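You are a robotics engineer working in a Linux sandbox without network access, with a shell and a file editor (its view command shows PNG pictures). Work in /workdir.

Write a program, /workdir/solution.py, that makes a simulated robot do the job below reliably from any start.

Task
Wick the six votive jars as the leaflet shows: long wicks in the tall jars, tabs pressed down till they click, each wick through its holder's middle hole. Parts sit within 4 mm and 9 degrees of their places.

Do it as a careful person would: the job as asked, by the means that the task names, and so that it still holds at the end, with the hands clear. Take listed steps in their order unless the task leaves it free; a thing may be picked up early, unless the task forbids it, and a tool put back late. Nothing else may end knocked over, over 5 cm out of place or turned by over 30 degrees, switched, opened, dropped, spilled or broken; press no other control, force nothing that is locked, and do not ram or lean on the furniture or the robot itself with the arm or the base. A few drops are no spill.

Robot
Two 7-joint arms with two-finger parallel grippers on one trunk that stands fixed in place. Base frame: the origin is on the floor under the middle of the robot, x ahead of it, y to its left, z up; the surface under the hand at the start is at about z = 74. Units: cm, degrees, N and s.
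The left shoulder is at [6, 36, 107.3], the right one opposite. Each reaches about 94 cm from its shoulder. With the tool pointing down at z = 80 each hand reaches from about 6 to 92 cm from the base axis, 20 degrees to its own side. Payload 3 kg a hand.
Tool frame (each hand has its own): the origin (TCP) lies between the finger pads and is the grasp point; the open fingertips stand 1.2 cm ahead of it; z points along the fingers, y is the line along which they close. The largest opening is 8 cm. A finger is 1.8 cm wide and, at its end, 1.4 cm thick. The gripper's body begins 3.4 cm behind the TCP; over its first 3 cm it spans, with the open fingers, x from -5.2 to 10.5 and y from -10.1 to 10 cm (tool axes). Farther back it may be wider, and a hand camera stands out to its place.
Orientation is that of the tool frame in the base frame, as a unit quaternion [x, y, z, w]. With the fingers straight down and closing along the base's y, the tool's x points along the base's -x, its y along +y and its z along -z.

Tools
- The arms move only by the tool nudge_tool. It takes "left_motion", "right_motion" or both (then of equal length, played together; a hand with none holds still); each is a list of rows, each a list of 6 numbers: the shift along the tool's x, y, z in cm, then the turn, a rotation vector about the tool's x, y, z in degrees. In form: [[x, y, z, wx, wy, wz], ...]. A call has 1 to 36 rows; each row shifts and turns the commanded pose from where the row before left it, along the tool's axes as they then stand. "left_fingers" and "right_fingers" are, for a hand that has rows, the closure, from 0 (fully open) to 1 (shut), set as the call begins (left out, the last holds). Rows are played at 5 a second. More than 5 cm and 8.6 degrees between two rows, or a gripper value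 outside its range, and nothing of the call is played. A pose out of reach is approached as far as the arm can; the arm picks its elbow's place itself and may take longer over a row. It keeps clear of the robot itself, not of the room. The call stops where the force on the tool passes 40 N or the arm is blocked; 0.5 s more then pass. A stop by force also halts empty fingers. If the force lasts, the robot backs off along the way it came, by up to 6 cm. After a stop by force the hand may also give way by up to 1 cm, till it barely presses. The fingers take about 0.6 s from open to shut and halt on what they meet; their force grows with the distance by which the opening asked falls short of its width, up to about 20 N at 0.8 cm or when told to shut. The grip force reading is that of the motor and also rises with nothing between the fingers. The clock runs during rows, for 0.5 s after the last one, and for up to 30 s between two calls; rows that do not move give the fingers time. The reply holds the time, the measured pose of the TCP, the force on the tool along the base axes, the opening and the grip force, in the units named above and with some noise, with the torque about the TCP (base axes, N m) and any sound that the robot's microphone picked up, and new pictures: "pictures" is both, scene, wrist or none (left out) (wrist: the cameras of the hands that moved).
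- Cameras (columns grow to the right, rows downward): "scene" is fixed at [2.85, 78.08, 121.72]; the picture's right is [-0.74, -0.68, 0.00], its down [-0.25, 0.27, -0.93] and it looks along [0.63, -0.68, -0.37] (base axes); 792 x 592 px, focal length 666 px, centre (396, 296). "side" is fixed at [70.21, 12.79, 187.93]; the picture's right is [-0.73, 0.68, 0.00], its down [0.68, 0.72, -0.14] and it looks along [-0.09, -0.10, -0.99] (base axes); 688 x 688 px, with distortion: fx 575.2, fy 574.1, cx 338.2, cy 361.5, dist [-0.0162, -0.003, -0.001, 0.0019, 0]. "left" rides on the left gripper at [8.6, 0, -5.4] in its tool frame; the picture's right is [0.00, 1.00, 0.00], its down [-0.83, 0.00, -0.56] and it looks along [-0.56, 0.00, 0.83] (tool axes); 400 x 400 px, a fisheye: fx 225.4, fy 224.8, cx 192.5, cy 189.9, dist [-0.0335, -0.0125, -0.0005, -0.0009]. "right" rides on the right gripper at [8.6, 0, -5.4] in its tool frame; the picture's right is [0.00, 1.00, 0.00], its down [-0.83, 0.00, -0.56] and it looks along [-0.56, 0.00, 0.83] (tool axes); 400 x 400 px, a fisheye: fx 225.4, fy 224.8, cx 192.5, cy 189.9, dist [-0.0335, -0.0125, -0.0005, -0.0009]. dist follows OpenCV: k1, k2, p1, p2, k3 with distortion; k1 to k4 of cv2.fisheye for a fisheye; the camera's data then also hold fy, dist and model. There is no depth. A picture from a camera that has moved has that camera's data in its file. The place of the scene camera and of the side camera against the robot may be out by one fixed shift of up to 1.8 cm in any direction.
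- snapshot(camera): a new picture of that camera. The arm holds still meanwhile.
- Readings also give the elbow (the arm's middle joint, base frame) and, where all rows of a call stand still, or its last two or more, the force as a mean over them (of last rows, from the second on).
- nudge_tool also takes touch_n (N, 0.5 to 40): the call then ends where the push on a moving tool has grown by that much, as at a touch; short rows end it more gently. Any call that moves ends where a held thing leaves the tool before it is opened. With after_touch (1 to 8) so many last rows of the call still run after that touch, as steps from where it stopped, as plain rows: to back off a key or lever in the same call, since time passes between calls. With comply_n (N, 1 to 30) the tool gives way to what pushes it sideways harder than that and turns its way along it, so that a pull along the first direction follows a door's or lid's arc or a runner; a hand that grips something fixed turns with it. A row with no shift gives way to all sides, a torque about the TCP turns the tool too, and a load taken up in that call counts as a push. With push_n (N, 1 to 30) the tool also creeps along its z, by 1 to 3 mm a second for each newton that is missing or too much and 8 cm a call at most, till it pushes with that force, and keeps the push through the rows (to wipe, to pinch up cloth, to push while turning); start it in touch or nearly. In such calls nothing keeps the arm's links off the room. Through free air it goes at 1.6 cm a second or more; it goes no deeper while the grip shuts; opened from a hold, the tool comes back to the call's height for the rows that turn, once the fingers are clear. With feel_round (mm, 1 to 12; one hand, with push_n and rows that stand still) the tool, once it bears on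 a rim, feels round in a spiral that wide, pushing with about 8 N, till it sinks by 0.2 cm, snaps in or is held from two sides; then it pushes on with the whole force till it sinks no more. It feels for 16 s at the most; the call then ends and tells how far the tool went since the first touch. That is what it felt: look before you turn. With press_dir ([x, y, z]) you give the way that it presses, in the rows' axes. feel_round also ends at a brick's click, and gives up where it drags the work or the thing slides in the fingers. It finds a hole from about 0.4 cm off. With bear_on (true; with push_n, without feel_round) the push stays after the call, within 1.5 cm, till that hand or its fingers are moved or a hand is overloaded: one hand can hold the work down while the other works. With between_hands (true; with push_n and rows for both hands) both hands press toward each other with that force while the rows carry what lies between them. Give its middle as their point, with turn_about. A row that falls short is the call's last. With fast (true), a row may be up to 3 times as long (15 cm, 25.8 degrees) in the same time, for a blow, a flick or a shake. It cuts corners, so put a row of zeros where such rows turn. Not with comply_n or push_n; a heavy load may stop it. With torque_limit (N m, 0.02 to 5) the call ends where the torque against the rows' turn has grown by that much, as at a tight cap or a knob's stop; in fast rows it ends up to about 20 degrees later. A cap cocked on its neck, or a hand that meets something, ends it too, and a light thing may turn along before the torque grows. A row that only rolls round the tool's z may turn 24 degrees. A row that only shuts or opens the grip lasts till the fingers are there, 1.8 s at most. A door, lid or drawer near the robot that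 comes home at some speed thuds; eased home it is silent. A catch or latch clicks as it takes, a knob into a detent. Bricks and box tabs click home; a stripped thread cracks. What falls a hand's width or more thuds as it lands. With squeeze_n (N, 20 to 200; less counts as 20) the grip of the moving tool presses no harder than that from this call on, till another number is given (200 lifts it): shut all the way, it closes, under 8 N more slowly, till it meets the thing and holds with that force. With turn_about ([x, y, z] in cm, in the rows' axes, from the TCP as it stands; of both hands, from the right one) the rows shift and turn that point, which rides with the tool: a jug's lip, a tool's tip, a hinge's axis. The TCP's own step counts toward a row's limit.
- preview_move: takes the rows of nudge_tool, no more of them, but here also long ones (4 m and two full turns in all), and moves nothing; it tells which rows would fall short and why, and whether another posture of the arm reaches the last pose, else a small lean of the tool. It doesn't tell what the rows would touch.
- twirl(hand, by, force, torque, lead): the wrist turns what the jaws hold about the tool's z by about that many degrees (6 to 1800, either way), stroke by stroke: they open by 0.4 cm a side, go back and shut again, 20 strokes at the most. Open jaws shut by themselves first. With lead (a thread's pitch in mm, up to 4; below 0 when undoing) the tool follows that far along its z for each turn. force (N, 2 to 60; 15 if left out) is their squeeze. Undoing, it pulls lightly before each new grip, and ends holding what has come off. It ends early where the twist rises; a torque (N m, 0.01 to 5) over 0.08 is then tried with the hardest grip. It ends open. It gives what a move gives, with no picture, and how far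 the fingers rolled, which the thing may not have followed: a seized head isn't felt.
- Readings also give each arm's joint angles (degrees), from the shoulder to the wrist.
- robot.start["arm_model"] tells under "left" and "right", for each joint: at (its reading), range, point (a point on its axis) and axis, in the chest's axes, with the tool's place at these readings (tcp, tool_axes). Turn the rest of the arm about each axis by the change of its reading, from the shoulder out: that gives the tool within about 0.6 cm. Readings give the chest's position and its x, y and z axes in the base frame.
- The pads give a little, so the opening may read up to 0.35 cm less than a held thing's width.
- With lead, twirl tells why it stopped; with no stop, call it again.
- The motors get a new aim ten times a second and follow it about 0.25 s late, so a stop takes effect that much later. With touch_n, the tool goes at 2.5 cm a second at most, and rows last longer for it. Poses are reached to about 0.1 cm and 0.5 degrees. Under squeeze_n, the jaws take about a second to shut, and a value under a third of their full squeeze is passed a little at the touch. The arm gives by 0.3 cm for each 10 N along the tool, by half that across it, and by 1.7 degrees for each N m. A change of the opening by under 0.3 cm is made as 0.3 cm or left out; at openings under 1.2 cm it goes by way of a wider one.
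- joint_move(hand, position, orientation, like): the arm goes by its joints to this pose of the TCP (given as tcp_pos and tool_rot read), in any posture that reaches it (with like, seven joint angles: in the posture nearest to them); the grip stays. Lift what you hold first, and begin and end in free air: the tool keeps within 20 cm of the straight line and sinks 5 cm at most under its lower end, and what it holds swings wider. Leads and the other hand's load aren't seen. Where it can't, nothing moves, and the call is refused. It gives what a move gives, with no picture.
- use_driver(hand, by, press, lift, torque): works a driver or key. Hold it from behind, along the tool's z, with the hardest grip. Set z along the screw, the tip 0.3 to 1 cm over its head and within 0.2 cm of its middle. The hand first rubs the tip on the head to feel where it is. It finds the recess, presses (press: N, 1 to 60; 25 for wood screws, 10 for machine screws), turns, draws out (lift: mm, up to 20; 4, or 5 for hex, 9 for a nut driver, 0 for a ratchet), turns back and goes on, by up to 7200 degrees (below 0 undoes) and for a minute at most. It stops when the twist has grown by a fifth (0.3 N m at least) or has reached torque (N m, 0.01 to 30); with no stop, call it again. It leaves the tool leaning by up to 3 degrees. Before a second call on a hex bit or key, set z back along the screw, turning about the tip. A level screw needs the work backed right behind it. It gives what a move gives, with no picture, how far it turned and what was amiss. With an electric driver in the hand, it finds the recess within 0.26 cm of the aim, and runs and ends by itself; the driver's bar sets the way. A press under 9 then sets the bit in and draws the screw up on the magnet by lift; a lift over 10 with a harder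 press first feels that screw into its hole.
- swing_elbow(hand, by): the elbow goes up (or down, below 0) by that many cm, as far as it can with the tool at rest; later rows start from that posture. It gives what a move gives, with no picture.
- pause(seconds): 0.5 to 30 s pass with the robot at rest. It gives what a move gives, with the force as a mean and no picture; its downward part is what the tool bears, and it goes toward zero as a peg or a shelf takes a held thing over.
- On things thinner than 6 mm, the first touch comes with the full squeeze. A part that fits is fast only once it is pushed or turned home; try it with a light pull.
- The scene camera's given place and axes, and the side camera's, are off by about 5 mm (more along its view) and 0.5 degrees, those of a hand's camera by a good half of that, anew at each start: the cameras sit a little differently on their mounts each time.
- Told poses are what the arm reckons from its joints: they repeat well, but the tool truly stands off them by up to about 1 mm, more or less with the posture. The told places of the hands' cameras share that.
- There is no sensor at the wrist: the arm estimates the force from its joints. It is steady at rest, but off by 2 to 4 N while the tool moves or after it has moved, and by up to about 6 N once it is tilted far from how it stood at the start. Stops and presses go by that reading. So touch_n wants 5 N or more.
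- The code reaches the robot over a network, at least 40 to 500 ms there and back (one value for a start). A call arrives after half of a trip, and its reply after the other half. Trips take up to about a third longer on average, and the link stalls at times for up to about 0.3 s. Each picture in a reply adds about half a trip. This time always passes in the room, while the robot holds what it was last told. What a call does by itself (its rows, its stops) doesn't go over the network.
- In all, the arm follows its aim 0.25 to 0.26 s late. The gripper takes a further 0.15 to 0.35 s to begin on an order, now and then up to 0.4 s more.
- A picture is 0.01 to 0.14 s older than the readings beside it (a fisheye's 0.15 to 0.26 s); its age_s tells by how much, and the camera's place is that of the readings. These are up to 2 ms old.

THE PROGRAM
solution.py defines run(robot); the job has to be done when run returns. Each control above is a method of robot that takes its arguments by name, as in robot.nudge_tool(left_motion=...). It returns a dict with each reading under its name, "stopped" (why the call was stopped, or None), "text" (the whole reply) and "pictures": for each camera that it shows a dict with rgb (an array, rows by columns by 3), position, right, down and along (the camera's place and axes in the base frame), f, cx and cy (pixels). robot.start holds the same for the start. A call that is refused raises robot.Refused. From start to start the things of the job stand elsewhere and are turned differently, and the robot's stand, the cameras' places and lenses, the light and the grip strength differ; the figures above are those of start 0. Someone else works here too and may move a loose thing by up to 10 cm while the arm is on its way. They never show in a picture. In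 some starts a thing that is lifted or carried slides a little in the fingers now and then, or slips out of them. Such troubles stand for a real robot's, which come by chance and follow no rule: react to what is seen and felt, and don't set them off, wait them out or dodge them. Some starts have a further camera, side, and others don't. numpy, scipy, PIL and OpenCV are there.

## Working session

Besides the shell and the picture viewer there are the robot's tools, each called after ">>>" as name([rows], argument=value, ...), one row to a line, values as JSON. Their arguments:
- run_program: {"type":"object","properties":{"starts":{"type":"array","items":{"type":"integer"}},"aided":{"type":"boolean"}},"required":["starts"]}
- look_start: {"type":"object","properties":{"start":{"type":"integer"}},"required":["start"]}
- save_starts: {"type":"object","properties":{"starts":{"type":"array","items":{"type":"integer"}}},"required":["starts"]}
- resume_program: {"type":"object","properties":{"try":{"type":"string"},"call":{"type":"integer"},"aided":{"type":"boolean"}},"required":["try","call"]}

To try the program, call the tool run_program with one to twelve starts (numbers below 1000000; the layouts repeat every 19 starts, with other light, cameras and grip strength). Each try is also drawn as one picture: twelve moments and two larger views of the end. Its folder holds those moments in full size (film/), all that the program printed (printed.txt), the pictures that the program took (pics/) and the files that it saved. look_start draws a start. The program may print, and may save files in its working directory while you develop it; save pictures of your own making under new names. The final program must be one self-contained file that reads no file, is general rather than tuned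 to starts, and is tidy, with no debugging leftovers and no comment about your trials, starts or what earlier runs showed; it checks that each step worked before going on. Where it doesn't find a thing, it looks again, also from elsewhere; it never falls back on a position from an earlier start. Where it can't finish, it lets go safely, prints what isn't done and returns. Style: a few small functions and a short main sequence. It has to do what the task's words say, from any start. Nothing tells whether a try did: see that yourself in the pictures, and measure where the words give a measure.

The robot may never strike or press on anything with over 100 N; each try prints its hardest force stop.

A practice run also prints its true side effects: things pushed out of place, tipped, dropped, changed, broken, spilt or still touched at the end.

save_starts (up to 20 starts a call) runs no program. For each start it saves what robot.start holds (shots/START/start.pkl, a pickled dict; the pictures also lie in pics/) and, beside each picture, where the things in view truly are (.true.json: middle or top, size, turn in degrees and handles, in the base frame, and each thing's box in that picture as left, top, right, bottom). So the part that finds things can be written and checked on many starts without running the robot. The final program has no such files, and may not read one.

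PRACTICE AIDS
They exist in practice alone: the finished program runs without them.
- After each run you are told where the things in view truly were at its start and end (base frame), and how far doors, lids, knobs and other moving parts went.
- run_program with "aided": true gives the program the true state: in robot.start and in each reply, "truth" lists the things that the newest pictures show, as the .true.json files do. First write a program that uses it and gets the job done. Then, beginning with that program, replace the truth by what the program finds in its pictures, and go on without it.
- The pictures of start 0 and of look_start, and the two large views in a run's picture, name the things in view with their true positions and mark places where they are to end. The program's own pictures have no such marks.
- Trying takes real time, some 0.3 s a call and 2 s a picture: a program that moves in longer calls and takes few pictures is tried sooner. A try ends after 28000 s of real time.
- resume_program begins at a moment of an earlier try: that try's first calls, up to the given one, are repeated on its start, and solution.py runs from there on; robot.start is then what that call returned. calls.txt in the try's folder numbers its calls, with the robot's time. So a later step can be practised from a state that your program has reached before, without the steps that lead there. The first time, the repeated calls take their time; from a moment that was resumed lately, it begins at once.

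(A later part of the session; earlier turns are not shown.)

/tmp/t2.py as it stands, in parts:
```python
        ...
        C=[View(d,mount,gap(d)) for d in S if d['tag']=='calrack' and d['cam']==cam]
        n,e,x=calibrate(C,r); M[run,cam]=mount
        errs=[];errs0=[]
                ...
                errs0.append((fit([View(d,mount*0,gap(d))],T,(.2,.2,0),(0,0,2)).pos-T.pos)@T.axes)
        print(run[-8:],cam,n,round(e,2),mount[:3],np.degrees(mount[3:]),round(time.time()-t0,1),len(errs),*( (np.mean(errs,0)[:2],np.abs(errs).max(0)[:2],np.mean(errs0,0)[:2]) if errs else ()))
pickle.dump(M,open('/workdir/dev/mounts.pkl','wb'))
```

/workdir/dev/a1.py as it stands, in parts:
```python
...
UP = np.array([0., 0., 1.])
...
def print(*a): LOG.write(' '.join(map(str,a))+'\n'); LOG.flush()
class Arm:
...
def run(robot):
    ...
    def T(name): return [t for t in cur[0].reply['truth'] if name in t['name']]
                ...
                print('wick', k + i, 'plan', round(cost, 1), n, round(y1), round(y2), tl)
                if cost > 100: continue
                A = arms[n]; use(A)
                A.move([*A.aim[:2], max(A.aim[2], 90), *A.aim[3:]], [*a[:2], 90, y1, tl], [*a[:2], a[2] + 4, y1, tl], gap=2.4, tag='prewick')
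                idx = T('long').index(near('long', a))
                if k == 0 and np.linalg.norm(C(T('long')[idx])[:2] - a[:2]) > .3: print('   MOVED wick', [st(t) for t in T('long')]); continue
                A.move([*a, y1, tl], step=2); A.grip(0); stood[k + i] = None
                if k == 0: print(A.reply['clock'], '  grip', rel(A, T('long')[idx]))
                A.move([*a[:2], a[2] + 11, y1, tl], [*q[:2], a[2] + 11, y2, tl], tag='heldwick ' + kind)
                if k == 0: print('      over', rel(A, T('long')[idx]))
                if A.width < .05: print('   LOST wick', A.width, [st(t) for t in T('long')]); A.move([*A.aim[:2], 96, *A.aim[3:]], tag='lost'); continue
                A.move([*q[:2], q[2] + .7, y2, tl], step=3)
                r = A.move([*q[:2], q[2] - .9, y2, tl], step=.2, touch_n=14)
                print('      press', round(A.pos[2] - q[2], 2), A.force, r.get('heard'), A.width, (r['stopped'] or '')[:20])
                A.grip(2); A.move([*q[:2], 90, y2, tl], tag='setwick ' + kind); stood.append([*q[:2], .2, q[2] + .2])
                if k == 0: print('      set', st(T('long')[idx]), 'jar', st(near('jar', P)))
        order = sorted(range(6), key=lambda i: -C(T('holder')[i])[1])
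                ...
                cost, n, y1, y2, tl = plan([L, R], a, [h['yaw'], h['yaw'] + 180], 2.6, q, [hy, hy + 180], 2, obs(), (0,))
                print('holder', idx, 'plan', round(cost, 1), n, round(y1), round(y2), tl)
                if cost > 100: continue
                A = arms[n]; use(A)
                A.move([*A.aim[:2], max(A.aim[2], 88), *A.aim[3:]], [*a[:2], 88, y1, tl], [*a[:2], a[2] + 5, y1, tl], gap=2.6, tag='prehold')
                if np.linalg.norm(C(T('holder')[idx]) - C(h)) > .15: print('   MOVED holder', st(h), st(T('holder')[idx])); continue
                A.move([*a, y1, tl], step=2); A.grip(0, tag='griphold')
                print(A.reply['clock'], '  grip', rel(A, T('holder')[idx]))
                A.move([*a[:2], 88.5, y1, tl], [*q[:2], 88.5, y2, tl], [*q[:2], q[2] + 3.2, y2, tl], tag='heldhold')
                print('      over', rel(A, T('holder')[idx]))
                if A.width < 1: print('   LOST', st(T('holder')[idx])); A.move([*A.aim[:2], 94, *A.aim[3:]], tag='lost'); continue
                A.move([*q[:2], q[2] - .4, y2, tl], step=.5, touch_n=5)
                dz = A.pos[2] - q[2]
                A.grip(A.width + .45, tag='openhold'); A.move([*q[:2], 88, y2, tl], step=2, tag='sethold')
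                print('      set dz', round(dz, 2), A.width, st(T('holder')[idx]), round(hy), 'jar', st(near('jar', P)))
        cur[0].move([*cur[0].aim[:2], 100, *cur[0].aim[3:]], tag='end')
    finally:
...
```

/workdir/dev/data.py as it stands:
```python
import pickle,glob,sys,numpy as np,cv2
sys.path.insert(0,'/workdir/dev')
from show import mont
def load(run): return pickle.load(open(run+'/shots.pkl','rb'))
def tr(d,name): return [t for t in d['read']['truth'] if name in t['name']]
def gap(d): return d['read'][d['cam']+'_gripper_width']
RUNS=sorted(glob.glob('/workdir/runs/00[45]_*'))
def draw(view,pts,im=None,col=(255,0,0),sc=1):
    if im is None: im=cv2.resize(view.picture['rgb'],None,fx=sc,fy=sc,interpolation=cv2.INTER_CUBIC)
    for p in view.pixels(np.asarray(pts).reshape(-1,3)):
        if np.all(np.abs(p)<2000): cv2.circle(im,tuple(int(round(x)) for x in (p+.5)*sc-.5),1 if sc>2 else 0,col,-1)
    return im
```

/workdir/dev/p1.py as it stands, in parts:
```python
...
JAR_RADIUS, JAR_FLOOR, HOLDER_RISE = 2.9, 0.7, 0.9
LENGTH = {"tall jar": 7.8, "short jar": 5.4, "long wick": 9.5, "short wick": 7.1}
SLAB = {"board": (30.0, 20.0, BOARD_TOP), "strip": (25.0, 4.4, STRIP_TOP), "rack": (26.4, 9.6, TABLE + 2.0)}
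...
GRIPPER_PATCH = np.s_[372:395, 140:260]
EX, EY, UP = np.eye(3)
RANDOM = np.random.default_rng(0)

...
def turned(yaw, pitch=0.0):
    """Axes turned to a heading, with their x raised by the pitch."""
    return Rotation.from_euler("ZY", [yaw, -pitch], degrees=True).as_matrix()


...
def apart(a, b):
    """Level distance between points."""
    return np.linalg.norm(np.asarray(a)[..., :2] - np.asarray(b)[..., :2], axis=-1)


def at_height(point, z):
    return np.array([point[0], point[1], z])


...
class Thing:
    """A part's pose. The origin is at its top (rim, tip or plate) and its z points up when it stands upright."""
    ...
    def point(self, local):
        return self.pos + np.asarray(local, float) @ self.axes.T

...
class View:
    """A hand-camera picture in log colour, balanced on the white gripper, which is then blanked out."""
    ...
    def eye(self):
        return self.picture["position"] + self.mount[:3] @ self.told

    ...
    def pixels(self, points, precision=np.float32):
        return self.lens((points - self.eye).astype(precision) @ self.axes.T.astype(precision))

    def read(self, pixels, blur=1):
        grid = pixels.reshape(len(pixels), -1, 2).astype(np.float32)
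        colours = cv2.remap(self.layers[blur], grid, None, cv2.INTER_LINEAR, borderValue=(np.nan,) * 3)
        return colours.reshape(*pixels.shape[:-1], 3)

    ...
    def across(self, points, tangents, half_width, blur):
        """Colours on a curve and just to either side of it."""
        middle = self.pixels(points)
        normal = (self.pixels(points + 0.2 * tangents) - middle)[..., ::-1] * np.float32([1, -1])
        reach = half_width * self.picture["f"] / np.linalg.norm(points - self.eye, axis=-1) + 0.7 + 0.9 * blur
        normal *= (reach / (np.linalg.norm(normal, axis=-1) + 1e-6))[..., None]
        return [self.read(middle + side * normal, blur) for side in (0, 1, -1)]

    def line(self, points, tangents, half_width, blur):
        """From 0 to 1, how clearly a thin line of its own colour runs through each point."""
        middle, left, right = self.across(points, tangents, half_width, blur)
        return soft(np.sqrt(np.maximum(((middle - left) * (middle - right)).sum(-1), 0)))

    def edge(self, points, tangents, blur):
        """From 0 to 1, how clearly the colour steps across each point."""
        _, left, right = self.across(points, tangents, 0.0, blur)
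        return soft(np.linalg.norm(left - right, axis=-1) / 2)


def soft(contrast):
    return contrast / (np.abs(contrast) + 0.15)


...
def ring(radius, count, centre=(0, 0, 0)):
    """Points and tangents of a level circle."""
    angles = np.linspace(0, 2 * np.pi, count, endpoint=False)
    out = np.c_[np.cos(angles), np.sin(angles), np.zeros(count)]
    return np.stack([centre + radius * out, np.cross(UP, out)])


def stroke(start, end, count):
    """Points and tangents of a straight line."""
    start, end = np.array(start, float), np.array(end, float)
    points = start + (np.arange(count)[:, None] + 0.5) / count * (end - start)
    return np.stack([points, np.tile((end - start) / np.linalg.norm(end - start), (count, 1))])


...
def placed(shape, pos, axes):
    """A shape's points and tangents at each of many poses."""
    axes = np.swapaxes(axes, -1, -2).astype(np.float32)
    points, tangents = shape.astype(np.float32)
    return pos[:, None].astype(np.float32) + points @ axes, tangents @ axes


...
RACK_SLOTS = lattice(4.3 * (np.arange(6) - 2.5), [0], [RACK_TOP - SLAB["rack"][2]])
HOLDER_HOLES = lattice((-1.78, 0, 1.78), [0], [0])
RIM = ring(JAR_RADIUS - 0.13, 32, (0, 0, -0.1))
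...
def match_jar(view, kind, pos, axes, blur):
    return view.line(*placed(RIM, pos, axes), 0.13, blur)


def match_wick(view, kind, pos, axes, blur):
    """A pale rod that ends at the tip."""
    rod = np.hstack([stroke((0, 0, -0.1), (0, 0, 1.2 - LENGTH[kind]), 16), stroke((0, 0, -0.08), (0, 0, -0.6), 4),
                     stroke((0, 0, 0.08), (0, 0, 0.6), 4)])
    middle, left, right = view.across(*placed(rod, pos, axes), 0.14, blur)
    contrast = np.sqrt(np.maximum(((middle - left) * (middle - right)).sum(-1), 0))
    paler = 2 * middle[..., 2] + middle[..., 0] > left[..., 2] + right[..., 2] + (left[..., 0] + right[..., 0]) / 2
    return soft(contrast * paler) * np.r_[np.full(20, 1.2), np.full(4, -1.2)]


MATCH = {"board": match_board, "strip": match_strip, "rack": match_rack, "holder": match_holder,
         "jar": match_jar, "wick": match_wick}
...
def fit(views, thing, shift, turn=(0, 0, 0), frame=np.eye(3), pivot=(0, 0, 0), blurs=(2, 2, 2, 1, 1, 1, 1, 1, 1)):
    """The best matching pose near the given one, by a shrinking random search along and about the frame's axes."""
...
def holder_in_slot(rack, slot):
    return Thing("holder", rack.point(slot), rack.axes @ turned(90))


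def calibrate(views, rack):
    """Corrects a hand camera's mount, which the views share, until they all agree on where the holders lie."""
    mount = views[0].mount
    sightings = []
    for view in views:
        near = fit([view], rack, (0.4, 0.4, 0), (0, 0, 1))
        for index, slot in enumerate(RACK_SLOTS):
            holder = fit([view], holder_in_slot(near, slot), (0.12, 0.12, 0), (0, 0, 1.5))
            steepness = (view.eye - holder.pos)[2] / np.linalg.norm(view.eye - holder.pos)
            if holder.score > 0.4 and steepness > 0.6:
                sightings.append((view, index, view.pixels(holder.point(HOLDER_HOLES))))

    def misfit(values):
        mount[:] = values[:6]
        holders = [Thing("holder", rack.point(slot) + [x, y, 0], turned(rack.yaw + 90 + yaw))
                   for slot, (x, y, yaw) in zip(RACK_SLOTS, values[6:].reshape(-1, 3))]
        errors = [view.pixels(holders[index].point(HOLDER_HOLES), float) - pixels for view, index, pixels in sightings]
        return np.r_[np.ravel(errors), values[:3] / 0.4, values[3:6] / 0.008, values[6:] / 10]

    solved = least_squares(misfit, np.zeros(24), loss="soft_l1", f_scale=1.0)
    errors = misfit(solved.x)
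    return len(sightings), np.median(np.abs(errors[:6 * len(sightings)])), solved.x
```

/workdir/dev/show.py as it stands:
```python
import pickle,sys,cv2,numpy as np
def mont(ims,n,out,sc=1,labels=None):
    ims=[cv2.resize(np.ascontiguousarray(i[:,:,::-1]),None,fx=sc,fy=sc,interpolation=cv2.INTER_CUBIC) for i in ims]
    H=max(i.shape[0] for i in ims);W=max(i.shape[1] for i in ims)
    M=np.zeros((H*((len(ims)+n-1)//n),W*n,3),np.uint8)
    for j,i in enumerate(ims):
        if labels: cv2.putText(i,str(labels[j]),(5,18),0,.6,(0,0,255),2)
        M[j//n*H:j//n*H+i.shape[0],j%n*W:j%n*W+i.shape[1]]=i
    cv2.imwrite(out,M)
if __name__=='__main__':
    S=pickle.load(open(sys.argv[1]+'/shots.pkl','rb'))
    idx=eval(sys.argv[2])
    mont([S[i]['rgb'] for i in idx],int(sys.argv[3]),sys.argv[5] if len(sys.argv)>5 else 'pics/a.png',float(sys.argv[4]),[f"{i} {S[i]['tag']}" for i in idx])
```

View /workdir/pics/a.jpg

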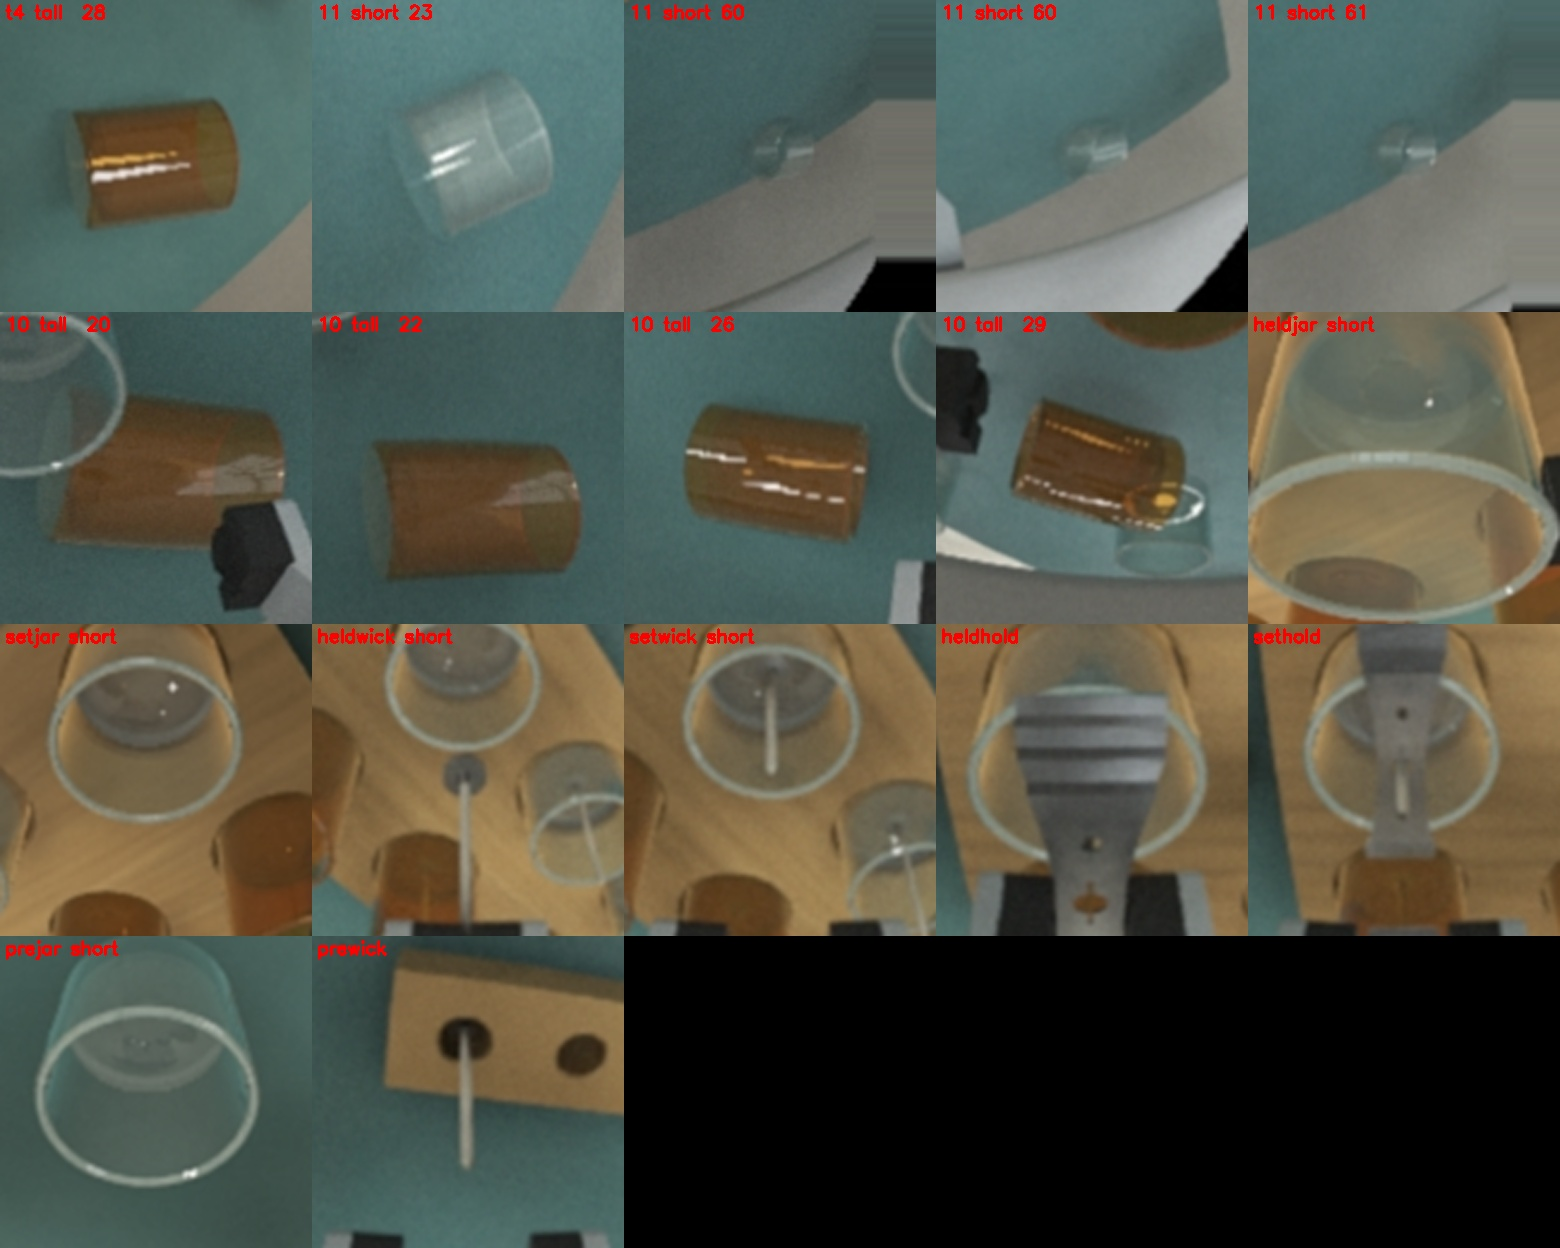

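```bash
cd /workdir; python - <<'E'
import sys; sys.path.insert(0,'dev')
from data import *; from p1 import *
for run in RUNS+glob.glob('runs/006*'):
    S=load(run)
    for a,b in zip(S,S[1:]):
        for i,(p,q) in enumerate(zip(a['read']['truth'],b['read']['truth'])):
            if p['name']==q['name'] and apart(p['centre'],q['centre'])>.5 and abs(p['centre'][2]-q['centre'][2])<.05 and q['tilt']<3 and b['tag'].startswith(('pre','cal','sur','set')):
                print(run[-8:],p['name'],p['centre'],q['centre'],a['tag'],a['read']['clock'],b['tag'],b['read']['clock'],'hand',b['read'][b['cam']+'_tcp_pos'])
E
cat > solution.py <<'E'
def run(robot):
    r=robot.preview_move(left_motion=[[0,0,10,0,0,0],[-40,0,0,0,0,0],[40,0,0,0,0,170],[0,0,0,0,0,100]])
    print({k:v for k,v in r.items() if k!='pictures' and not k.startswith(('left_','right_','chest'))})
    r=robot.preview_move(left_motion=[[0,0,10,0,0,0],[0,0,0,0,40,0]])
    print(r['text'])
    r=robot.nudge_tool(left_motion=[[-4,0,0,0,0,0]]*8)
    print(r['text'])
    r=robot.nudge_tool(left_motion=[[4,0,0,0,0,0]]*8)
    print(r['text'][:200])
E
```

```text
4_start3 tall votive jar [87.0, 59.8, 77.9] [92.9, 59.5, 77.9] setjar tall 83.1 prejar tall 87.1 hand [87.12, 59.72, 86.84]
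4_start4 tall votive jar [72.2, 52.0, 77.9] [80.3, 51.2, 77.9] setjar tall 64.4 prejar tall 68.5 hand [71.96, 52.05, 87.02]
4_start5 tall votive jar [62.6, 32.7, 77.9] [67.3, 28.4, 77.9] calrack 47.9 prejar tall 53.2 hand [62.63, 32.71, 87.03]
_start12 short votive jar [51.7, 77.5, 76.7] [57.5, 77.4, 76.7] setjar short 127.5 prejar short 131.6 hand [51.81, 77.51, 84.51]
5_start8 tall votive jar [39.0, 18.5, 77.9] [40.4, 12.5, 77.9] calrack 47.7 prejar tall 52.3 hand [38.97, 18.61, 86.98]
5_start8 tall votive jar [40.4, 12.5, 77.9] [40.6, 11.5, 77.9] prejar tall 52.3 prejar tall 54.0 hand [40.39, 12.5, 87.03]
6_start5 tall votive jar [62.6, 32.7, 77.9] [68.0, 38.7, 77.9] survey 1.6 prejar tall 7.7 hand [62.59, 32.68, 86.98]
```

>>> run_program(starts=[0], aided=true)

```text
start 0: the program ran to its end; ended at 7 s after 4 calls; force stops 0; side effects: none; picture: runs/007_start0/film.png
truly, at the start (base frame, cm): pouring board middle [61.1, 7.4, 75.1], turned 8.0 degrees; tall votive jar middle [78.5, 30.0, 77.9], turned 34.0 degrees; small wick holder middle [55.7, -15.7, 76.5], turned 22.0 degrees; tall votive jar middle [81.9, 49.4, 77.9], turned 106.0 degrees; small wick holder middle [57.3, -19.7, 76.5], turned 22.0 degrees; tall votive jar middle [61.6, 27.4, 77.9], turned -28.0 degrees; small wick holder middle [58.9, -23.7, 76.5], turned 22.0 degrees; short votive jar middle [68.2, 51.4, 76.7], turned 51.0 degrees; small wick holder middle [60.6, -27.6, 76.5], turned 22.0 degrees; short votive jar middle [71.2, 39.5, 76.7], turned 2.0 degrees; small wick holder middle [62.2, -31.6, 76.5], turned 22.0 degrees; short votive jar middle [51.4, 27.8, 76.7], turned -93.0 degrees; small wick holder middle [63.8, -35.6, 76.5], turned 22.0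 degrees; long wick middle [78.1, -13.1, 79.7], turned 81.0 degrees; long wick middle [77.4, -17.1, 79.7], turned 81.0 degrees; long wick middle [76.8, -21.0, 79.7], turned 81.0 degrees
truly, at the end (base frame, cm): pouring board middle [61.1, 7.4, 75.1], turned 8.0 degrees; tall votive jar middle [78.5, 30.0, 77.9], turned 34.0 degrees; small wick holder middle [55.7, -15.7, 76.5], turned 22.0 degrees; tall votive jar middle [81.9, 49.4, 77.9], turned 106.0 degrees; small wick holder middle [57.3, -19.7, 76.5], turned 22.0 degrees; tall votive jar middle [61.6, 27.4, 77.9], turned -28.0 degrees; small wick holder middle [58.9, -23.7, 76.5], turned 22.0 degrees; short votive jar middle [68.2, 51.4, 76.7], turned 51.0 degrees; small wick holder middle [60.6, -27.6, 76.5], turned 22.0 degrees; short votive jar middle [71.2, 39.5, 76.7], turned 2.0 degrees; small wick holder middle [62.2, -31.6, 76.5], turned 22.0 degrees; short votive jar middle [51.4, 27.8, 76.7], turned -93.0 degrees; small wick holder middle [63.8, -35.6, 76.5], turned 22.0 degrees; long wick middle [78.1, -13.1, 79.7], turned 81.0 degrees; long wick middle [77.4, -17.1, 79.7], turned 81.0 degrees; long wick middle [76.8, -21.0, 79.7], turned 81.0 degrees
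foot_top_z': [74.0, 81.8]}, {'name': 'small wick holder', 'centre': [58.9, -23.7, 76.5], 'size': [8.9, 2.4, 0.9], 'yaw': 22.0, 'tilt': 0, 'foot_top_z': [76.0, 76.9]}, {'name': 'short votive jar', 'centre': [68.2, 51.4, 76.7], 'size': [5.8, 5.8, 5.4], 'yaw': 51.0, 'tilt': 0, 'foot_top_z': [74.0, 79.4]}, {'name': 'small wick holder', 'centre': [60.6, -27.6, 76.5], 'size': [8.9, 2.4, 0.9], 'yaw': 22.0, 'tilt': 0, 'foot_top_z': [76.0, 76.9]}, {'name': 'short votive jar', 'centre': [71.2, 39.5, 76.7], 'size': [5.8, 5.8, 5.4], 'yaw': 2.0, 'tilt': 0, 'foot_top_z': [74.0, 79.4]}, {'name': 'small wick holder', 'centre': [62.2, -31.6, 76.5], 'size': [8.9, 2.4, 0.9], 'yaw': 22.0, 'tilt': 0, 'foot_top_z': [76.0, 76.9]}, {'name': 'short votive jar', 'centre': [51.4, 27.8, 76.7], 'size': [5.8, 5.8, 5.4], 'yaw': -93.0, 'tilt': 0, 'foot_top_z': [74.0, 79.4]}, {'name': 'small wick holder', 'centre': [63.8, -35.6, 76.5], 'size': [8.9, 2.4, 0.9], 'yaw': 22.0, 'tilt': 0, 'foot_top_z': [76.0, 76.9]}, {'name': 'long wick', 'centre': [78.1, -13.1, 79.7], 'size': [1.5, 1.5, 9.5], 'yaw': 81.0, 'tilt': 0, 'foot_top_z': [75.0, 84.5]}, {'name': 'long wick', 'centre': [77.4, -17.1, 79.7], 'size': [1.5, 1.5, 9.5], 'yaw': 81.0, 'tilt': 0, 'foot_top_z': [75.0, 84.5]}, {'name': 'long wick', 'centre': [76.8, -21.0, 79.7], 'size': [1.5, 1.5, 9.5], 'yaw': 81.0, 'tilt': 0, 'foot_top_z': [75.0, 84.5]}]}
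every row is in reach
clock: 3.1
left_tcp_pos: [80.67, 13.38, 106.03]
left_tool_rot: [0.0, 1.0, 0.0, 0.0]
left_wrist_force: [-2.4, 1.0, 1.5]
left_ft_torque: [-0.18, -0.41, 0.18]
left_gripper_width: 8.0
left_finger_force: 0.0
left_joint angles: [16.4, 57.1, 1.3, 31.5, -1.1, 91.4, 17.1]
left_elbow: [35.71, 27.1, 117.5]
left hand out of reach, approached as far as the arm can: row 4 (row 4: the arm is stretched; short by 3.4 cm and 0.0 degrees)
right_tcp_pos: [45.78, -38.71, 103.01]
right_tool_rot: [0.001, 1.0, 0.001, 0.001]
right_wrist_force: [-0.3, 0.7, 0.2]
right_ft_torque: [-0.07, 0.04, 0.0]
right_gripper_width: 8.0
right_finger_force: 0.0
right_joint angles: [-5.9, -23.2, 1.9, 149.3, 1.0, 53.8, -4.6]
right_elbow: [1.2, -35.2, 139.6]
left joints allow a turn about the tool's z of: [230.0, -100.0]
chest position: [0.01, -0.01, 107.3]
chest axes: [[1.0, 0.0, 0.0], [0.0, 1.0, 0.0], [0.0, 0.0, 1.0]]
clock: 7.0
left_tcp_pos: [48.76, 13.36, 105.98]
left_tool_rot: [0.0, 1.0, 0.0, 0.0]
left_wrist_force: [-1.2, 1.7, -0.6]
left_ft_torque: [-0.19, -0.11, 0.06]
left_gripper_width: 8.0
left_finger_force:
```

```bash
cd /workdir; head -c 900 runs/007_start0/printed.txt
```

```text
{'stopped': None, 'text': 'left hand would fall short: row 2, 3, 4 (row 2: the arm is stretched; short by 25.2 cm and 0.0 degrees; another posture of the arm reaches the last pose)', 'left hand would fall short': 'row 2, 3, 4 (row 2: the arm is stretched; short by 25.2 cm and 0.0 degrees; another posture of the arm reaches the last pose)', 'truth': [{'name': 'pouring board', 'centre': [61.1, 7.4, 75.1], 'size': [30.0, 20.0, 2.2], 'yaw': 8.0, 'tilt': 0, 'foot_top_z': [74.0, 76.2]}, {'name': 'tall votive jar', 'centre': [78.5, 30.0, 77.9], 'size': [5.8, 5.8, 7.8], 'yaw': 34.0, 'tilt': 0, 'foot_top_z': [74.0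, 81.8]}, {'name': 'small wick holder', 'centre': [55.7, -15.7, 76.5], 'size': [8.9, 2.4, 0.9], 'yaw': 22.0, 'tilt': 0, 'foot_top_z': [76.0, 76.9]}, {'name': 'tall votive jar', 'centre': [81.9, 49.4, 77.9], 'size': [5.8, 5.8, 7.8], 'yaw': 106.0, 'tilt': 0, 'foot_top_z': [74.0, 81.8]}, {'
```

```bash
cd /workdir; cat > /tmp/t4.py <<'E'
import sys; sys.path.insert(0,'/workdir/dev')
from data import *; from p1 import *; import time
from collections import defaultdict
np.set_printoptions(precision=2,suppress=True,linewidth=200)
M=pickle.load(open('/workdir/dev/mounts.pkl','rb'))
R=defaultdict(list); rng=np.random.default_rng(1)
KN={'tall votive jar':'tall jar','short votive jar':'short jar','long wick':'long wick','small wick holder':'holder'}
def thing(t): return Thing(KN[t['name']],at_height(t['centre'],t['foot_top_z'][1]),turned(t['yaw']))
for run in RUNS:
    for d in load(run):
        tag=d['tag']; 
        if not tag.startswith(('pre','held','set')): continue
        cam=d['cam']; tcp=np.array(d['read'][cam+'_tcp_pos']); A=Rotation.from_quat(d['read'][cam+'_tool_rot']).as_matrix()
        v=View(d,M[run,cam],gap(d))
        def near(n):
            t=min(tr(d,n),key=lambda t:apart(t['centre'],tcp))
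            return thing(t) if apart(t['centre'],tcp)<1 and t['tilt']<3 else None
        def test(name,T,shift,turn=(0,0,0),pivot=(0,0,0),neg=True):
            if T is None: return
            T0=replace(T,pos=T.pos+A@(rng.normal(size=3)*np.array(shift)*.7))
            f=fit([v],T0,shift,turn,frame=A,pivot=pivot)
            n=fit([v],replace(T,pos=T.pos+A@[1.3,2.1,0]*(1.5 if 'jar' in T.kind else 1)),shift,turn,frame=A).score
            R[name+' '+T.kind].append([*((f.pos-T.pos)@A),f.lean,f.score,n])
        if tag.startswith(('prejar','setjar')): test(tag[:6],near('jar'),(.3,.3,0))
        if tag.startswith('heldjar'): test('heldjar',near('jar'),(.3,.1,.3),(0,4,0))
        if tag.startswith('heldwick'): test('jar under wick',near('jar'),(.2,.2,0)); test('heldwick',near('long'),(0,.1,0),(1,4,0))
        if tag.startswith(('prewick','setwick')): 
            test(tag[:7],near('long'),(.2,.2,0))
            if near('long'): T=near('long'); R[tag[:7]+' as short'].append([0,0,0,0,fit([v],Thing('short wick',T.pos-2.4*UP,T.axes),(.2,.2,0)).score,0])
        if tag=='prehold': test(tag,near('holder'),(.25,.25,0),(0,0,2))
        if tag=='heldhold': test(tag,near('holder'),(.25,.1,.25),(0,4,1)); test('jar under holder',near('jar'),(.2,.2,0))
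        if tag=='sethold': test(tag,near('holder'),(.25,.25,0),(0,0,2)); test(tag,near('jar'),(.2,.2,0)); test(tag,near('long'),(.2,.2,0))
for k,v in R.items():
    v=np.array(v); print(f'{k:28s}',len(v),'mean',v[:,:4].mean(0),'sd',v[:,:4].std(0),'max',abs(v[:,:4]).max(0),'score',np.percentile(v[:,4],[0,10,50,100]),'neg',np.percentile(v[:,5],[50,100]))
E
time python /tmp/t4.py
```

```text
prejar tall jar              34 mean [-0.11  0.   -0.    0.  ] sd [0.13 0.09 0.   0.  ] max [0.37 0.22 0.   0.  ] score [0.31 0.33 0.51 0.75] neg [0.11 0.2 ]
heldjar tall jar             33 mean [ 0.02  0.   -0.22  3.88] sd [0.25 0.11 0.26 3.69] max [ 0.64  0.3   0.72 15.  ] score [0.46 0.5  0.54 0.61] neg [0.31 0.53]
setjar tall jar              33 mean [-0.17 -0.02  0.    0.  ] sd [0.16 0.18 0.   0.  ] max [0.64 0.4  0.   0.  ] score [0.23 0.25 0.31 0.44] neg [0.16 0.25]
prejar short jar             30 mean [-0.08 -0.03 -0.    0.  ] sd [0.14 0.1  0.   0.  ] max [0.39 0.28 0.   0.  ] score [0.46 0.48 0.75 0.83] neg [0.12 0.16]
heldjar short jar            29 mean [-0.22  0.01  0.13  1.12] sd [0.18 0.1  0.23 0.9 ] max [0.46 0.22 0.46 4.62] score [0.59 0.6  0.71 0.77] neg [0.22 0.33]
setjar short jar             29 mean [-0.05 -0.02 -0.    0.  ] sd [0.1 0.1 0.  0. ] max [0.24 0.31 0.   0.  ] score [0.37 0.42 0.65 0.78] neg [0.17 0.25]
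prewick long wick            30 mean [-0.14 -0.02  0.    0.  ] sd [0.19 0.09 0.   0.  ] max [0.6  0.23 0.   0.  ] score [0.73 0.77 0.81 0.84] neg [0.06 0.17]
prewick as short             30 mean [0. 0. 0. 0.] sd [0. 0. 0. 0.] max [0. 0. 0. 0.] score [0.59 0.63 0.66 0.74] neg [0. 0.]
jar under wick tall jar      30 mean [0.12 0.03 0.   0.  ] sd [0.29 0.14 0.   0.  ] max [0.64 0.28 0.   0.  ] score [0.22 0.26 0.29 0.42] neg [0.13 0.21]
heldwick long wick           30 mean [0.   0.02 0.   2.67] sd [0.   0.06 0.   1.62] max [0.   0.16 0.   7.13] score [0.6  0.65 0.85 0.91] neg [0.26 0.8 ]
setwick long wick            30 mean [-0.23 -0.    0.    0.  ] sd [0.09 0.09 0.   0.  ] max [0.38 0.25 0.   0.  ] score [0.76 0.8  0.85 0.88] neg [0.45 0.55]
setwick as short             30 mean [0. 0. 0. 0.] sd [0. 0. 0. 0.] max [0. 0. 0. 0.] score [0.63 0.65 0.68 0.77] neg [0. 0.]
jar under wick short jar     28 mean [-0.03 -0.04  0.    0.  ] sd [0.09 0.07 0.   0.  ] max [0.26 0.18 0.   0.  ] score [0.5  0.52 0.68 0.76] neg [0.11 0.23]
prehold holder               56 mean [-0.03  0.02 -0.    0.  ] sd [0.09 0.06 0.   0.  ] max [0.22 0.23 0.   0.  ] score [0.76 0.78 0.82 0.85] neg [0.32 0.43]
heldhold holder              54 mean [-0.19  0.02  0.12  0.52] sd [0.15 0.07 0.22 0.54] max [0.52 0.26 0.57 3.36] score [0.38 0.48 0.54 0.64] neg [0.26 0.38]
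jar under holder tall jar    29 mean [-0.31 -0.01  0.    0.  ] sd [0.29 0.1  0.   0.  ] max [0.77 0.22 0.   0.  ] score [0.32 0.34 0.38 0.49] neg [0.13 0.2 ]
sethold holder               54 mean [-0.    0.02 -0.    0.  ] sd [0.12 0.08 0.   0.  ] max [0.36 0.27 0.   0.01] score [0.39 0.41 0.54 0.71] neg [0.32 0.38]
sethold tall jar             29 mean [ 0.06  0.02 -0.    0.  ] sd [0.19 0.1  0.   0.  ] max [0.53 0.24 0.   0.  ] score [0.25 0.26 0.34 0.44] neg [0.17 0.27]
sethold long wick            29 mean [-0.12 -0.05 -0.    0.  ] sd [0.2  0.39 0.   0.  ] max [0.42 0.67 0.   0.  ] score [0.21 0.26 0.34 0.46] neg [0.41 0.54]
jar under holder short jar   25 mean [-0.16  0.03 -0.    0.  ] sd [0.13 0.07 0.   0.  ] max [0.53 0.18 0.   0.  ] score [0.32 0.37 0.49 0.66] neg [0.13 0.17]
sethold short jar            25 mean [-0.05  0.01  0.    0.  ] sd [0.12 0.08 0.   0.  ] max [0.27 0.19 0.   0.  ] score [0.33 0.42 0.56 0.67] neg [0.18 0.23]
real	0m22.911s
user	0m22.659s
sys	0m0.397s
```

```bash
cd /workdir; ls dev; cat > /tmp/t5.py <<'E'
import sys; sys.path.insert(0,'/workdir/dev')
from data import *; from p1 import *
M=pickle.load(open('/workdir/dev/mounts.pkl','rb'))
KN={'tall votive jar':'tall jar','short votive jar':'short jar','long wick':'long wick','small wick holder':'holder'}
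def thing(t): return Thing(KN[t['name']],at_height(t['centre'],t['foot_top_z'][1]),turned(t['yaw']))
ims=[];lab=[]
for run in (RUNS[3],RUNS[6],RUNS[10]):
    S=load(run)
    for tag,n in (('prejar tall','jar'),('setjar tall','jar'),('setwick tall','long'),('heldhold','jar')):
        d=[d for d in S if d['tag']==tag][1]; cam=d['cam']; tcp=np.array(d['read'][cam+'_tcp_pos'])
        v=View(d,M[run,cam],gap(d)); T=thing(min(tr(d,n),key=lambda t:apart(t['centre'],tcp)))
        pts=T.point(RIM[0][::2]) if n=='jar' else T.point([[0,0,0],[0,0,-9.5]])
        if tag=='heldhold':
            H=thing(min(tr(d,'holder'),key=lambda t:apart(t['centre'],tcp))); pts=np.vstack([pts,H.point(HOLDER_EDGES[0]),H.point(HOLDER_HOLES)])
        im=draw(v,pts,sc=3,col=(0,255,255)); c=(v.pixels(T.pos[None])[0]+.5)*3
        ims.append(cv2.getRectSubPix(im,(390,390),tuple(map(float,c)))); lab.append(tag)
mont(ims,4,'pics/a.jpg',1,lab)
E
python /tmp/t5.py
```

```text
a1.py
base.py
cam.py
data.py
e1.py
e2.py
ev.py
mounts.pkl
p1.py
show.py
```

View /workdir/pics/a.jpg

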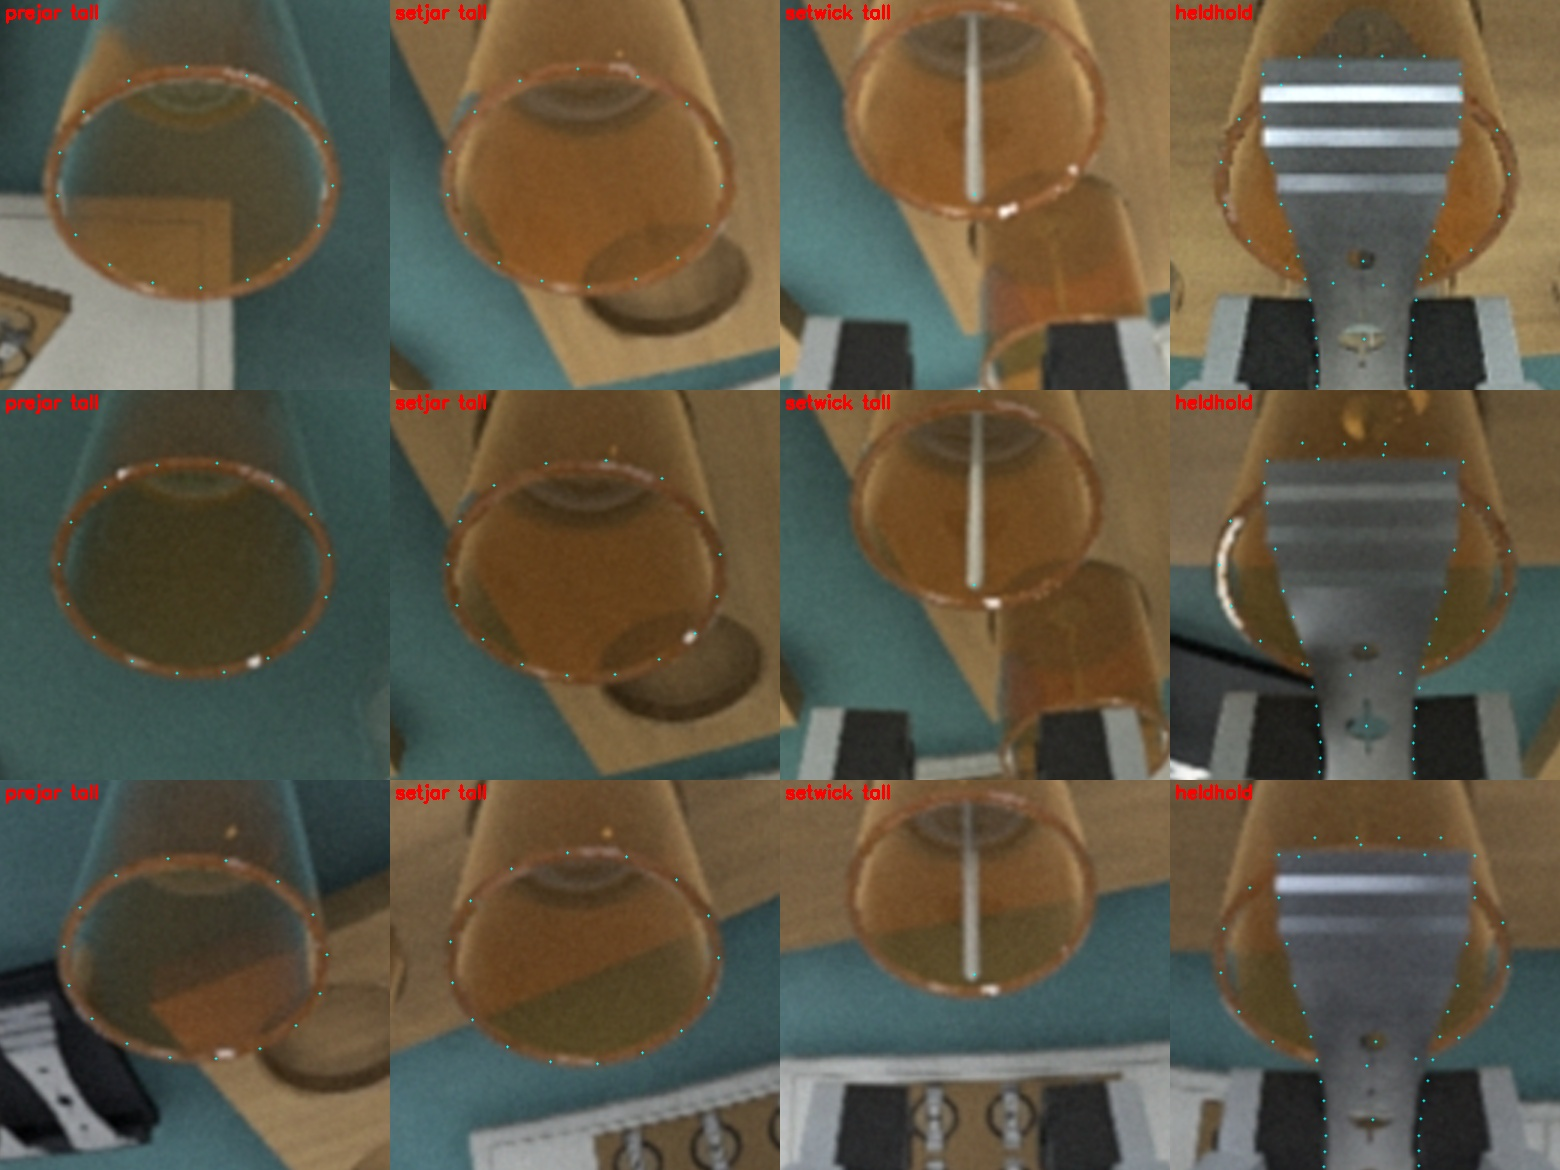

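```bash
cd /workdir; python - <<'E'
s=open('dev/p1.py').read()
a=s.index("def calibrate(views, rack):")
s=s[:a]+'''def calibrate(views, rack):
    """Corrects a hand camera's mount, which the views share, until they all agree on where the holders lie."""
    mount, sightings = views[0].mount, []
    for view in views:
        near = fit([view], rack, (0.4, 0.4, 0), (0, 0, 1))
        for slot in RACK_SLOTS:
            holder = fit([view], holder_in_slot(near, slot), (0.12, 0.12, 0), (0, 0, 1.5))
            if holder.score > 0.45 and unit(view.eye - holder.pos)[2] > 0.6:
                sightings.append((view, slot, view.pixels(holder.point(HOLDER_HOLES))))

    def moved_rack(values):
        return Thing("rack", rack.pos + [values[6], values[7], 0], turned(rack.yaw + values[8]))

    def misfit(values):
        mount[:] = values[:6]
        errors = [view.pixels(holder_in_slot(moved_rack(values), slot).point(HOLDER_HOLES), float) - pixels
                  for view, slot, pixels in sightings]
        return np.r_[np.ravel(errors), values[:3] / 0.4, values[3:6] / 0.008]

    solved = least_squares(misfit, np.r_[mount, 0, 0, 0], loss="soft_l1")
    errors = misfit(solved.x)
    return len(sightings), np.median(np.abs(errors[:-6])), moved_rack(solved.x)
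'''
s=s.replace('''def at_height(point, z):''','''def unit(vector):
    return vector / np.linalg.norm(vector, axis=-1, keepdims=True)


def at_height(point, z):''')
a=s.index("    def line(self"); b=s.index("    def edge(self")
s=s[:a]+'''    def line(self, points, tangents, half_width, tint, blur):
        """From 0 to 1, how clearly a thin line runs through each point that has more of a tint than both sides."""
        middle, left, right = (colours @ tint for colours in self.across(points, tangents, half_width, blur))
        return soft(np.sqrt(np.maximum(middle - left, 0) * np.maximum(middle - right, 0)))

'''+s[b:]
s=s.replace("    return view.line(*placed(RIM, pos, axes), 0.13, blur)","    return view.line(*placed(RIM, pos, axes), 0.13, AMBER if kind == \"tall jar\" else PALE, blur)")
a=s.index("def match_wick("); b=s.index("MATCH = {")
s=s[:a]+'''def match_wick(view, kind, pos, axes, blur):
    """A pale rod that ends at the tip."""
    rod = np.hstack([stroke((0, 0, -0.1), (0, 0, 1.2 - LENGTH[kind]), 16), stroke((0, 0, TIP), (0, 0, TIP - 0.5), 4),
                     stroke((0, 0, TIP), (0, 0, TIP + 0.5), 4)])
    return view.line(*placed(rod, pos, axes), 0.14, PALE, blur) * np.r_[np.full(20, 1.2), np.full(4, -1.2)]


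'''+s[b:]
s=s.replace("EX, EY, UP = np.eye(3)\n","AMBER, PALE = np.float32([2.0, -2.0, 0]), np.float32([0.3, 0.2, 0.8])\nTIP = 0.15\nEX, EY, UP = np.eye(3)\n")
open('dev/p1.py','w').write(s)
E
sed -i 's/n,e,x=calibrate(C,r); M\[run,cam\]=mount/n,e,x=calibrate(C,r); M[run,cam]=mount; ce=(x.pos-np.mean([h["centre"] for h in tr(S[1],"holder")],0))[:2]/; s/round(time.time()-t0,1),len(errs)/ce,len(errs)/' /tmp/t2.py; python /tmp/t2.py
cat > /tmp/t6.py <<'E'
import sys; sys.path.insert(0,'/workdir/dev')
from data import *; from p1 import *; import p1
np.set_printoptions(precision=2,suppress=True,linewidth=200)
M=pickle.load(open('/workdir/dev/mounts.pkl','rb'))
KN={'tall votive jar':'tall jar','short votive jar':'short jar','long wick':'long wick','small wick holder':'holder'}
def thing(t): return Thing(KN[t['name']],at_height(t['centre'],t['foot_top_z'][1]),turned(t['yaw']))
C=[]
for run in RUNS:
    for d in load(run):
        if d['tag'].startswith(('prejar','setjar')) and np.random.rand()<.5:
            cam=d['cam']; tcp=np.array(d['read'][cam+'_tcp_pos']); t=min(tr(d,'jar'),key=lambda t:apart(t['centre'],tcp))
            if apart(t['centre'],tcp)<1 and t['tilt']<3: C.append((View(d,M[run,cam],gap(d)),thing(t),Rotation.from_quat(d['read'][cam+'_tool_rot']).as_matrix()))
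for r in (2.72,2.77,2.82,2.87,2.92):
  for z in (-.15,0):
    p1.RIM=ring(r,32,(0,0,z)); out=[]
    for k in ('tall jar','short jar'):
        v=np.array([[*((f:=fit([w],T,(.15,.15,0))).pos-T.pos)@A,f.score] for w,T,A in C if T.kind==k]); out+=[v.mean(0)[[0,1,3]],v.std(0)[:2]]
    print(r,z,*out)
E
python /tmp/t6.py
```

```text
4_start1 left 12 0.31 [ 0.15  0.2  -0.22] [-0.23 -0.21 -0.07] [0.07 0.01] 1 [ 0.02 -0.92] [0.02 0.92] [-0.14 -0.99]
4_start1 right 18 0.13 [-0.19 -0.14 -0.12] [-0.11 -0.02 -0.01] [0.03 0.03] 3 [0.03 0.05] [0.06 0.05] [0.23 0.23]
4_start3 left 13 0.16 [-0.2   0.17 -0.12] [-0.36 -0.04 -0.  ] [0.16 0.06] 0
4_start3 right 18 0.09 [ 0.05  0.05 -0.19] [ 0.   -0.09 -0.04] [-0.02 -0.01] 0
4_start4 left 13 0.2 [ 0.01  0.17 -0.08] [-0.38  0.11  0.15] [0.06 0.01] 0
4_start4 right 18 0.09 [ 0.08  0.08 -0.05] [-0.12 -0.18 -0.07] [ 0.1  -0.04] 0
4_start5 left 13 0.26 [0.01 0.15 0.44] [0.32 0.32 0.26] [ 0.06 -0.07] 2 [0.08 0.05] [0.11 0.05] [-0.2   0.13]
4_start5 right 18 0.09 [0.09 0.21 0.16] [-0.1  -0.04  0.02] [0.02 0.02] 4 [0.03 0.03] [0.07 0.08] [-0.19 -0.07]
_start10 left 14 0.22 [-0.13 -0.06 -0.12] [-0.11  0.08  0.05] [ 0.04 -0.09] 3 [ 0.2  -0.02] [0.23 0.05] [0.3  0.13]
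_start10 right 18 0.12 [ 0.15 -0.12  0.02] [ 0.11 -0.19 -0.11] [-0.02  0.04] 3 [-0.01  0.05] [0.04 0.1 ] [ 0.1  -0.15]
_start11 left 13 0.23 [-0.06  0.44 -0.24] [-0.33  0.13  0.1 ] [0.03 0.15] 3 [0.1  0.22] [0.14 0.25] [-0.36  0.31]
_start11 right 18 0.16 [-0.05  0.04  0.05] [ 0.29 -0.31 -0.2 ] [-0.13 -0.  ] 2 [-0.1  -0.04] [0.13 0.04] [-0.23 -0.06]
_start12 left 13 0.2 [ 0.25  0.09 -0.01] [ 0.1  -0.14  0.05] [0.06 0.03] 5 [0.09 0.04] [0.12 0.09] [-0.04 -0.24]
_start12 right 18 0.12 [-0.13  0.17  0.27] [ 0.59 -0.35 -0.18] [ 0.13 -0.  ] 1 [0.16 0.  ] [0.16 0.  ] [-0.22  0.04]
5_start2 left 13 0.31 [ 0.04  0.43 -0.41] [-0.52 -0.19  0.04] [-0.14  0.03] 3 [-0.01  0.09] [0.04 0.11] [-0.4  0. ]
5_start2 right 18 0.08 [-0.02  0.07  0.04] [ 0.03 -0.04 -0.06] [ 0.   -0.04] 3 [ 0.08 -0.07] [0.12 0.12] [-0.02 -0.06]
5_start6 left 14 0.26 [ 0.11  0.55 -0.09] [-0.12  0.16  0.26] [-0.14  0.07] 4 [-0.07  0.05] [0.11 0.08] [-0.74 -0.02]
5_start6 right 18 0.1 [-0.06 -0.02 -0.12] [ 0.18 -0.05 -0.06] [ 0.02 -0.05] 2 [ 0.07 -0.03] [0.11 0.03] [0.04 0.02]
5_start7 left 12 0.17 [0.02 0.09 0.04] [-0.19 -0.18 -0.06] [0.12 0.04] 2 [0.17 0.02] [0.18 0.02] [ 0.11 -0.04]
5_start7 right 18 0.08 [-0.22  0.28 -0.08] [0.04 0.15 0.03] [-0.06 -0.01] 4 [-0.02  0.02] [0.03 0.03] [-0.36  0.27]
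5_start8 left 13 0.18 [-0.21  0.26 -0.12] [-0.17 -0.14 -0.11] [-0.02  0.02] 6 [ 0.06 -0.02] [0.09 0.07] [-0.2   0.15]
5_start8 right 18 0.19 [-0.46 -0.18 -0.18] [-0.02 -0.41 -0.29] [ 0.02 -0.04] 0
5_start9 left 12 0.26 [ 0.16  0.24 -0.18] [-0.33 -0.32 -0.06] [-0.07 -0.12] 3 [-0.03 -0.09] [0.05 0.12] [-0.25 -0.32]
5_start9 right 18 0.16 [ 0.06 -0.2   0.03] [ 0.01 -0.13 -0.05] [ 0.07 -0.03] 3 [ 0.09 -0.02] [0.11 0.06] [ 0.33 -0.11]
2.72 -0.15 [-0.11  0.01  0.62] [0.08 0.09] [-0.09  0.    0.72] [0.09 0.1 ]
2.72 0 [-0.    0.02  0.6 ] [0.09 0.09] [0.01 0.   0.72] [0.08 0.1 ]
2.77 -0.15 [-0.12  0.02  0.58] [0.09 0.1 ] [-0.1   0.01  0.71] [0.09 0.1 ]
2.77 0 [-0.02  0.02  0.5 ] [0.11 0.11] [-0.01  0.    0.66] [0.08 0.1 ]
2.82 -0.15 [-0.1   0.02  0.46] [0.11 0.13] [-0.11  0.    0.61] [0.09 0.1 ]
2.82 0 [-0.04  0.03  0.35] [0.17 0.15] [ 0.02 -0.01  0.48] [0.1  0.13]
2.87 -0.15 [-0.07  0.02  0.32] [0.17 0.15] [-0.07 -0.03  0.42] [0.12 0.13]
2.87 0 [-0.07  0.05  0.29] [0.2  0.15] [ 0.04 -0.02  0.34] [0.12 0.14]
2.92 -0.15 [-0.02 -0.02  0.27] [0.21 0.16] [ 0.02 -0.05  0.32] [0.15 0.13]
2.92 0 [-0.06  0.05  0.26] [0.21 0.19] [ 0.11 -0.03  0.3 ] [0.16 0.16]
```

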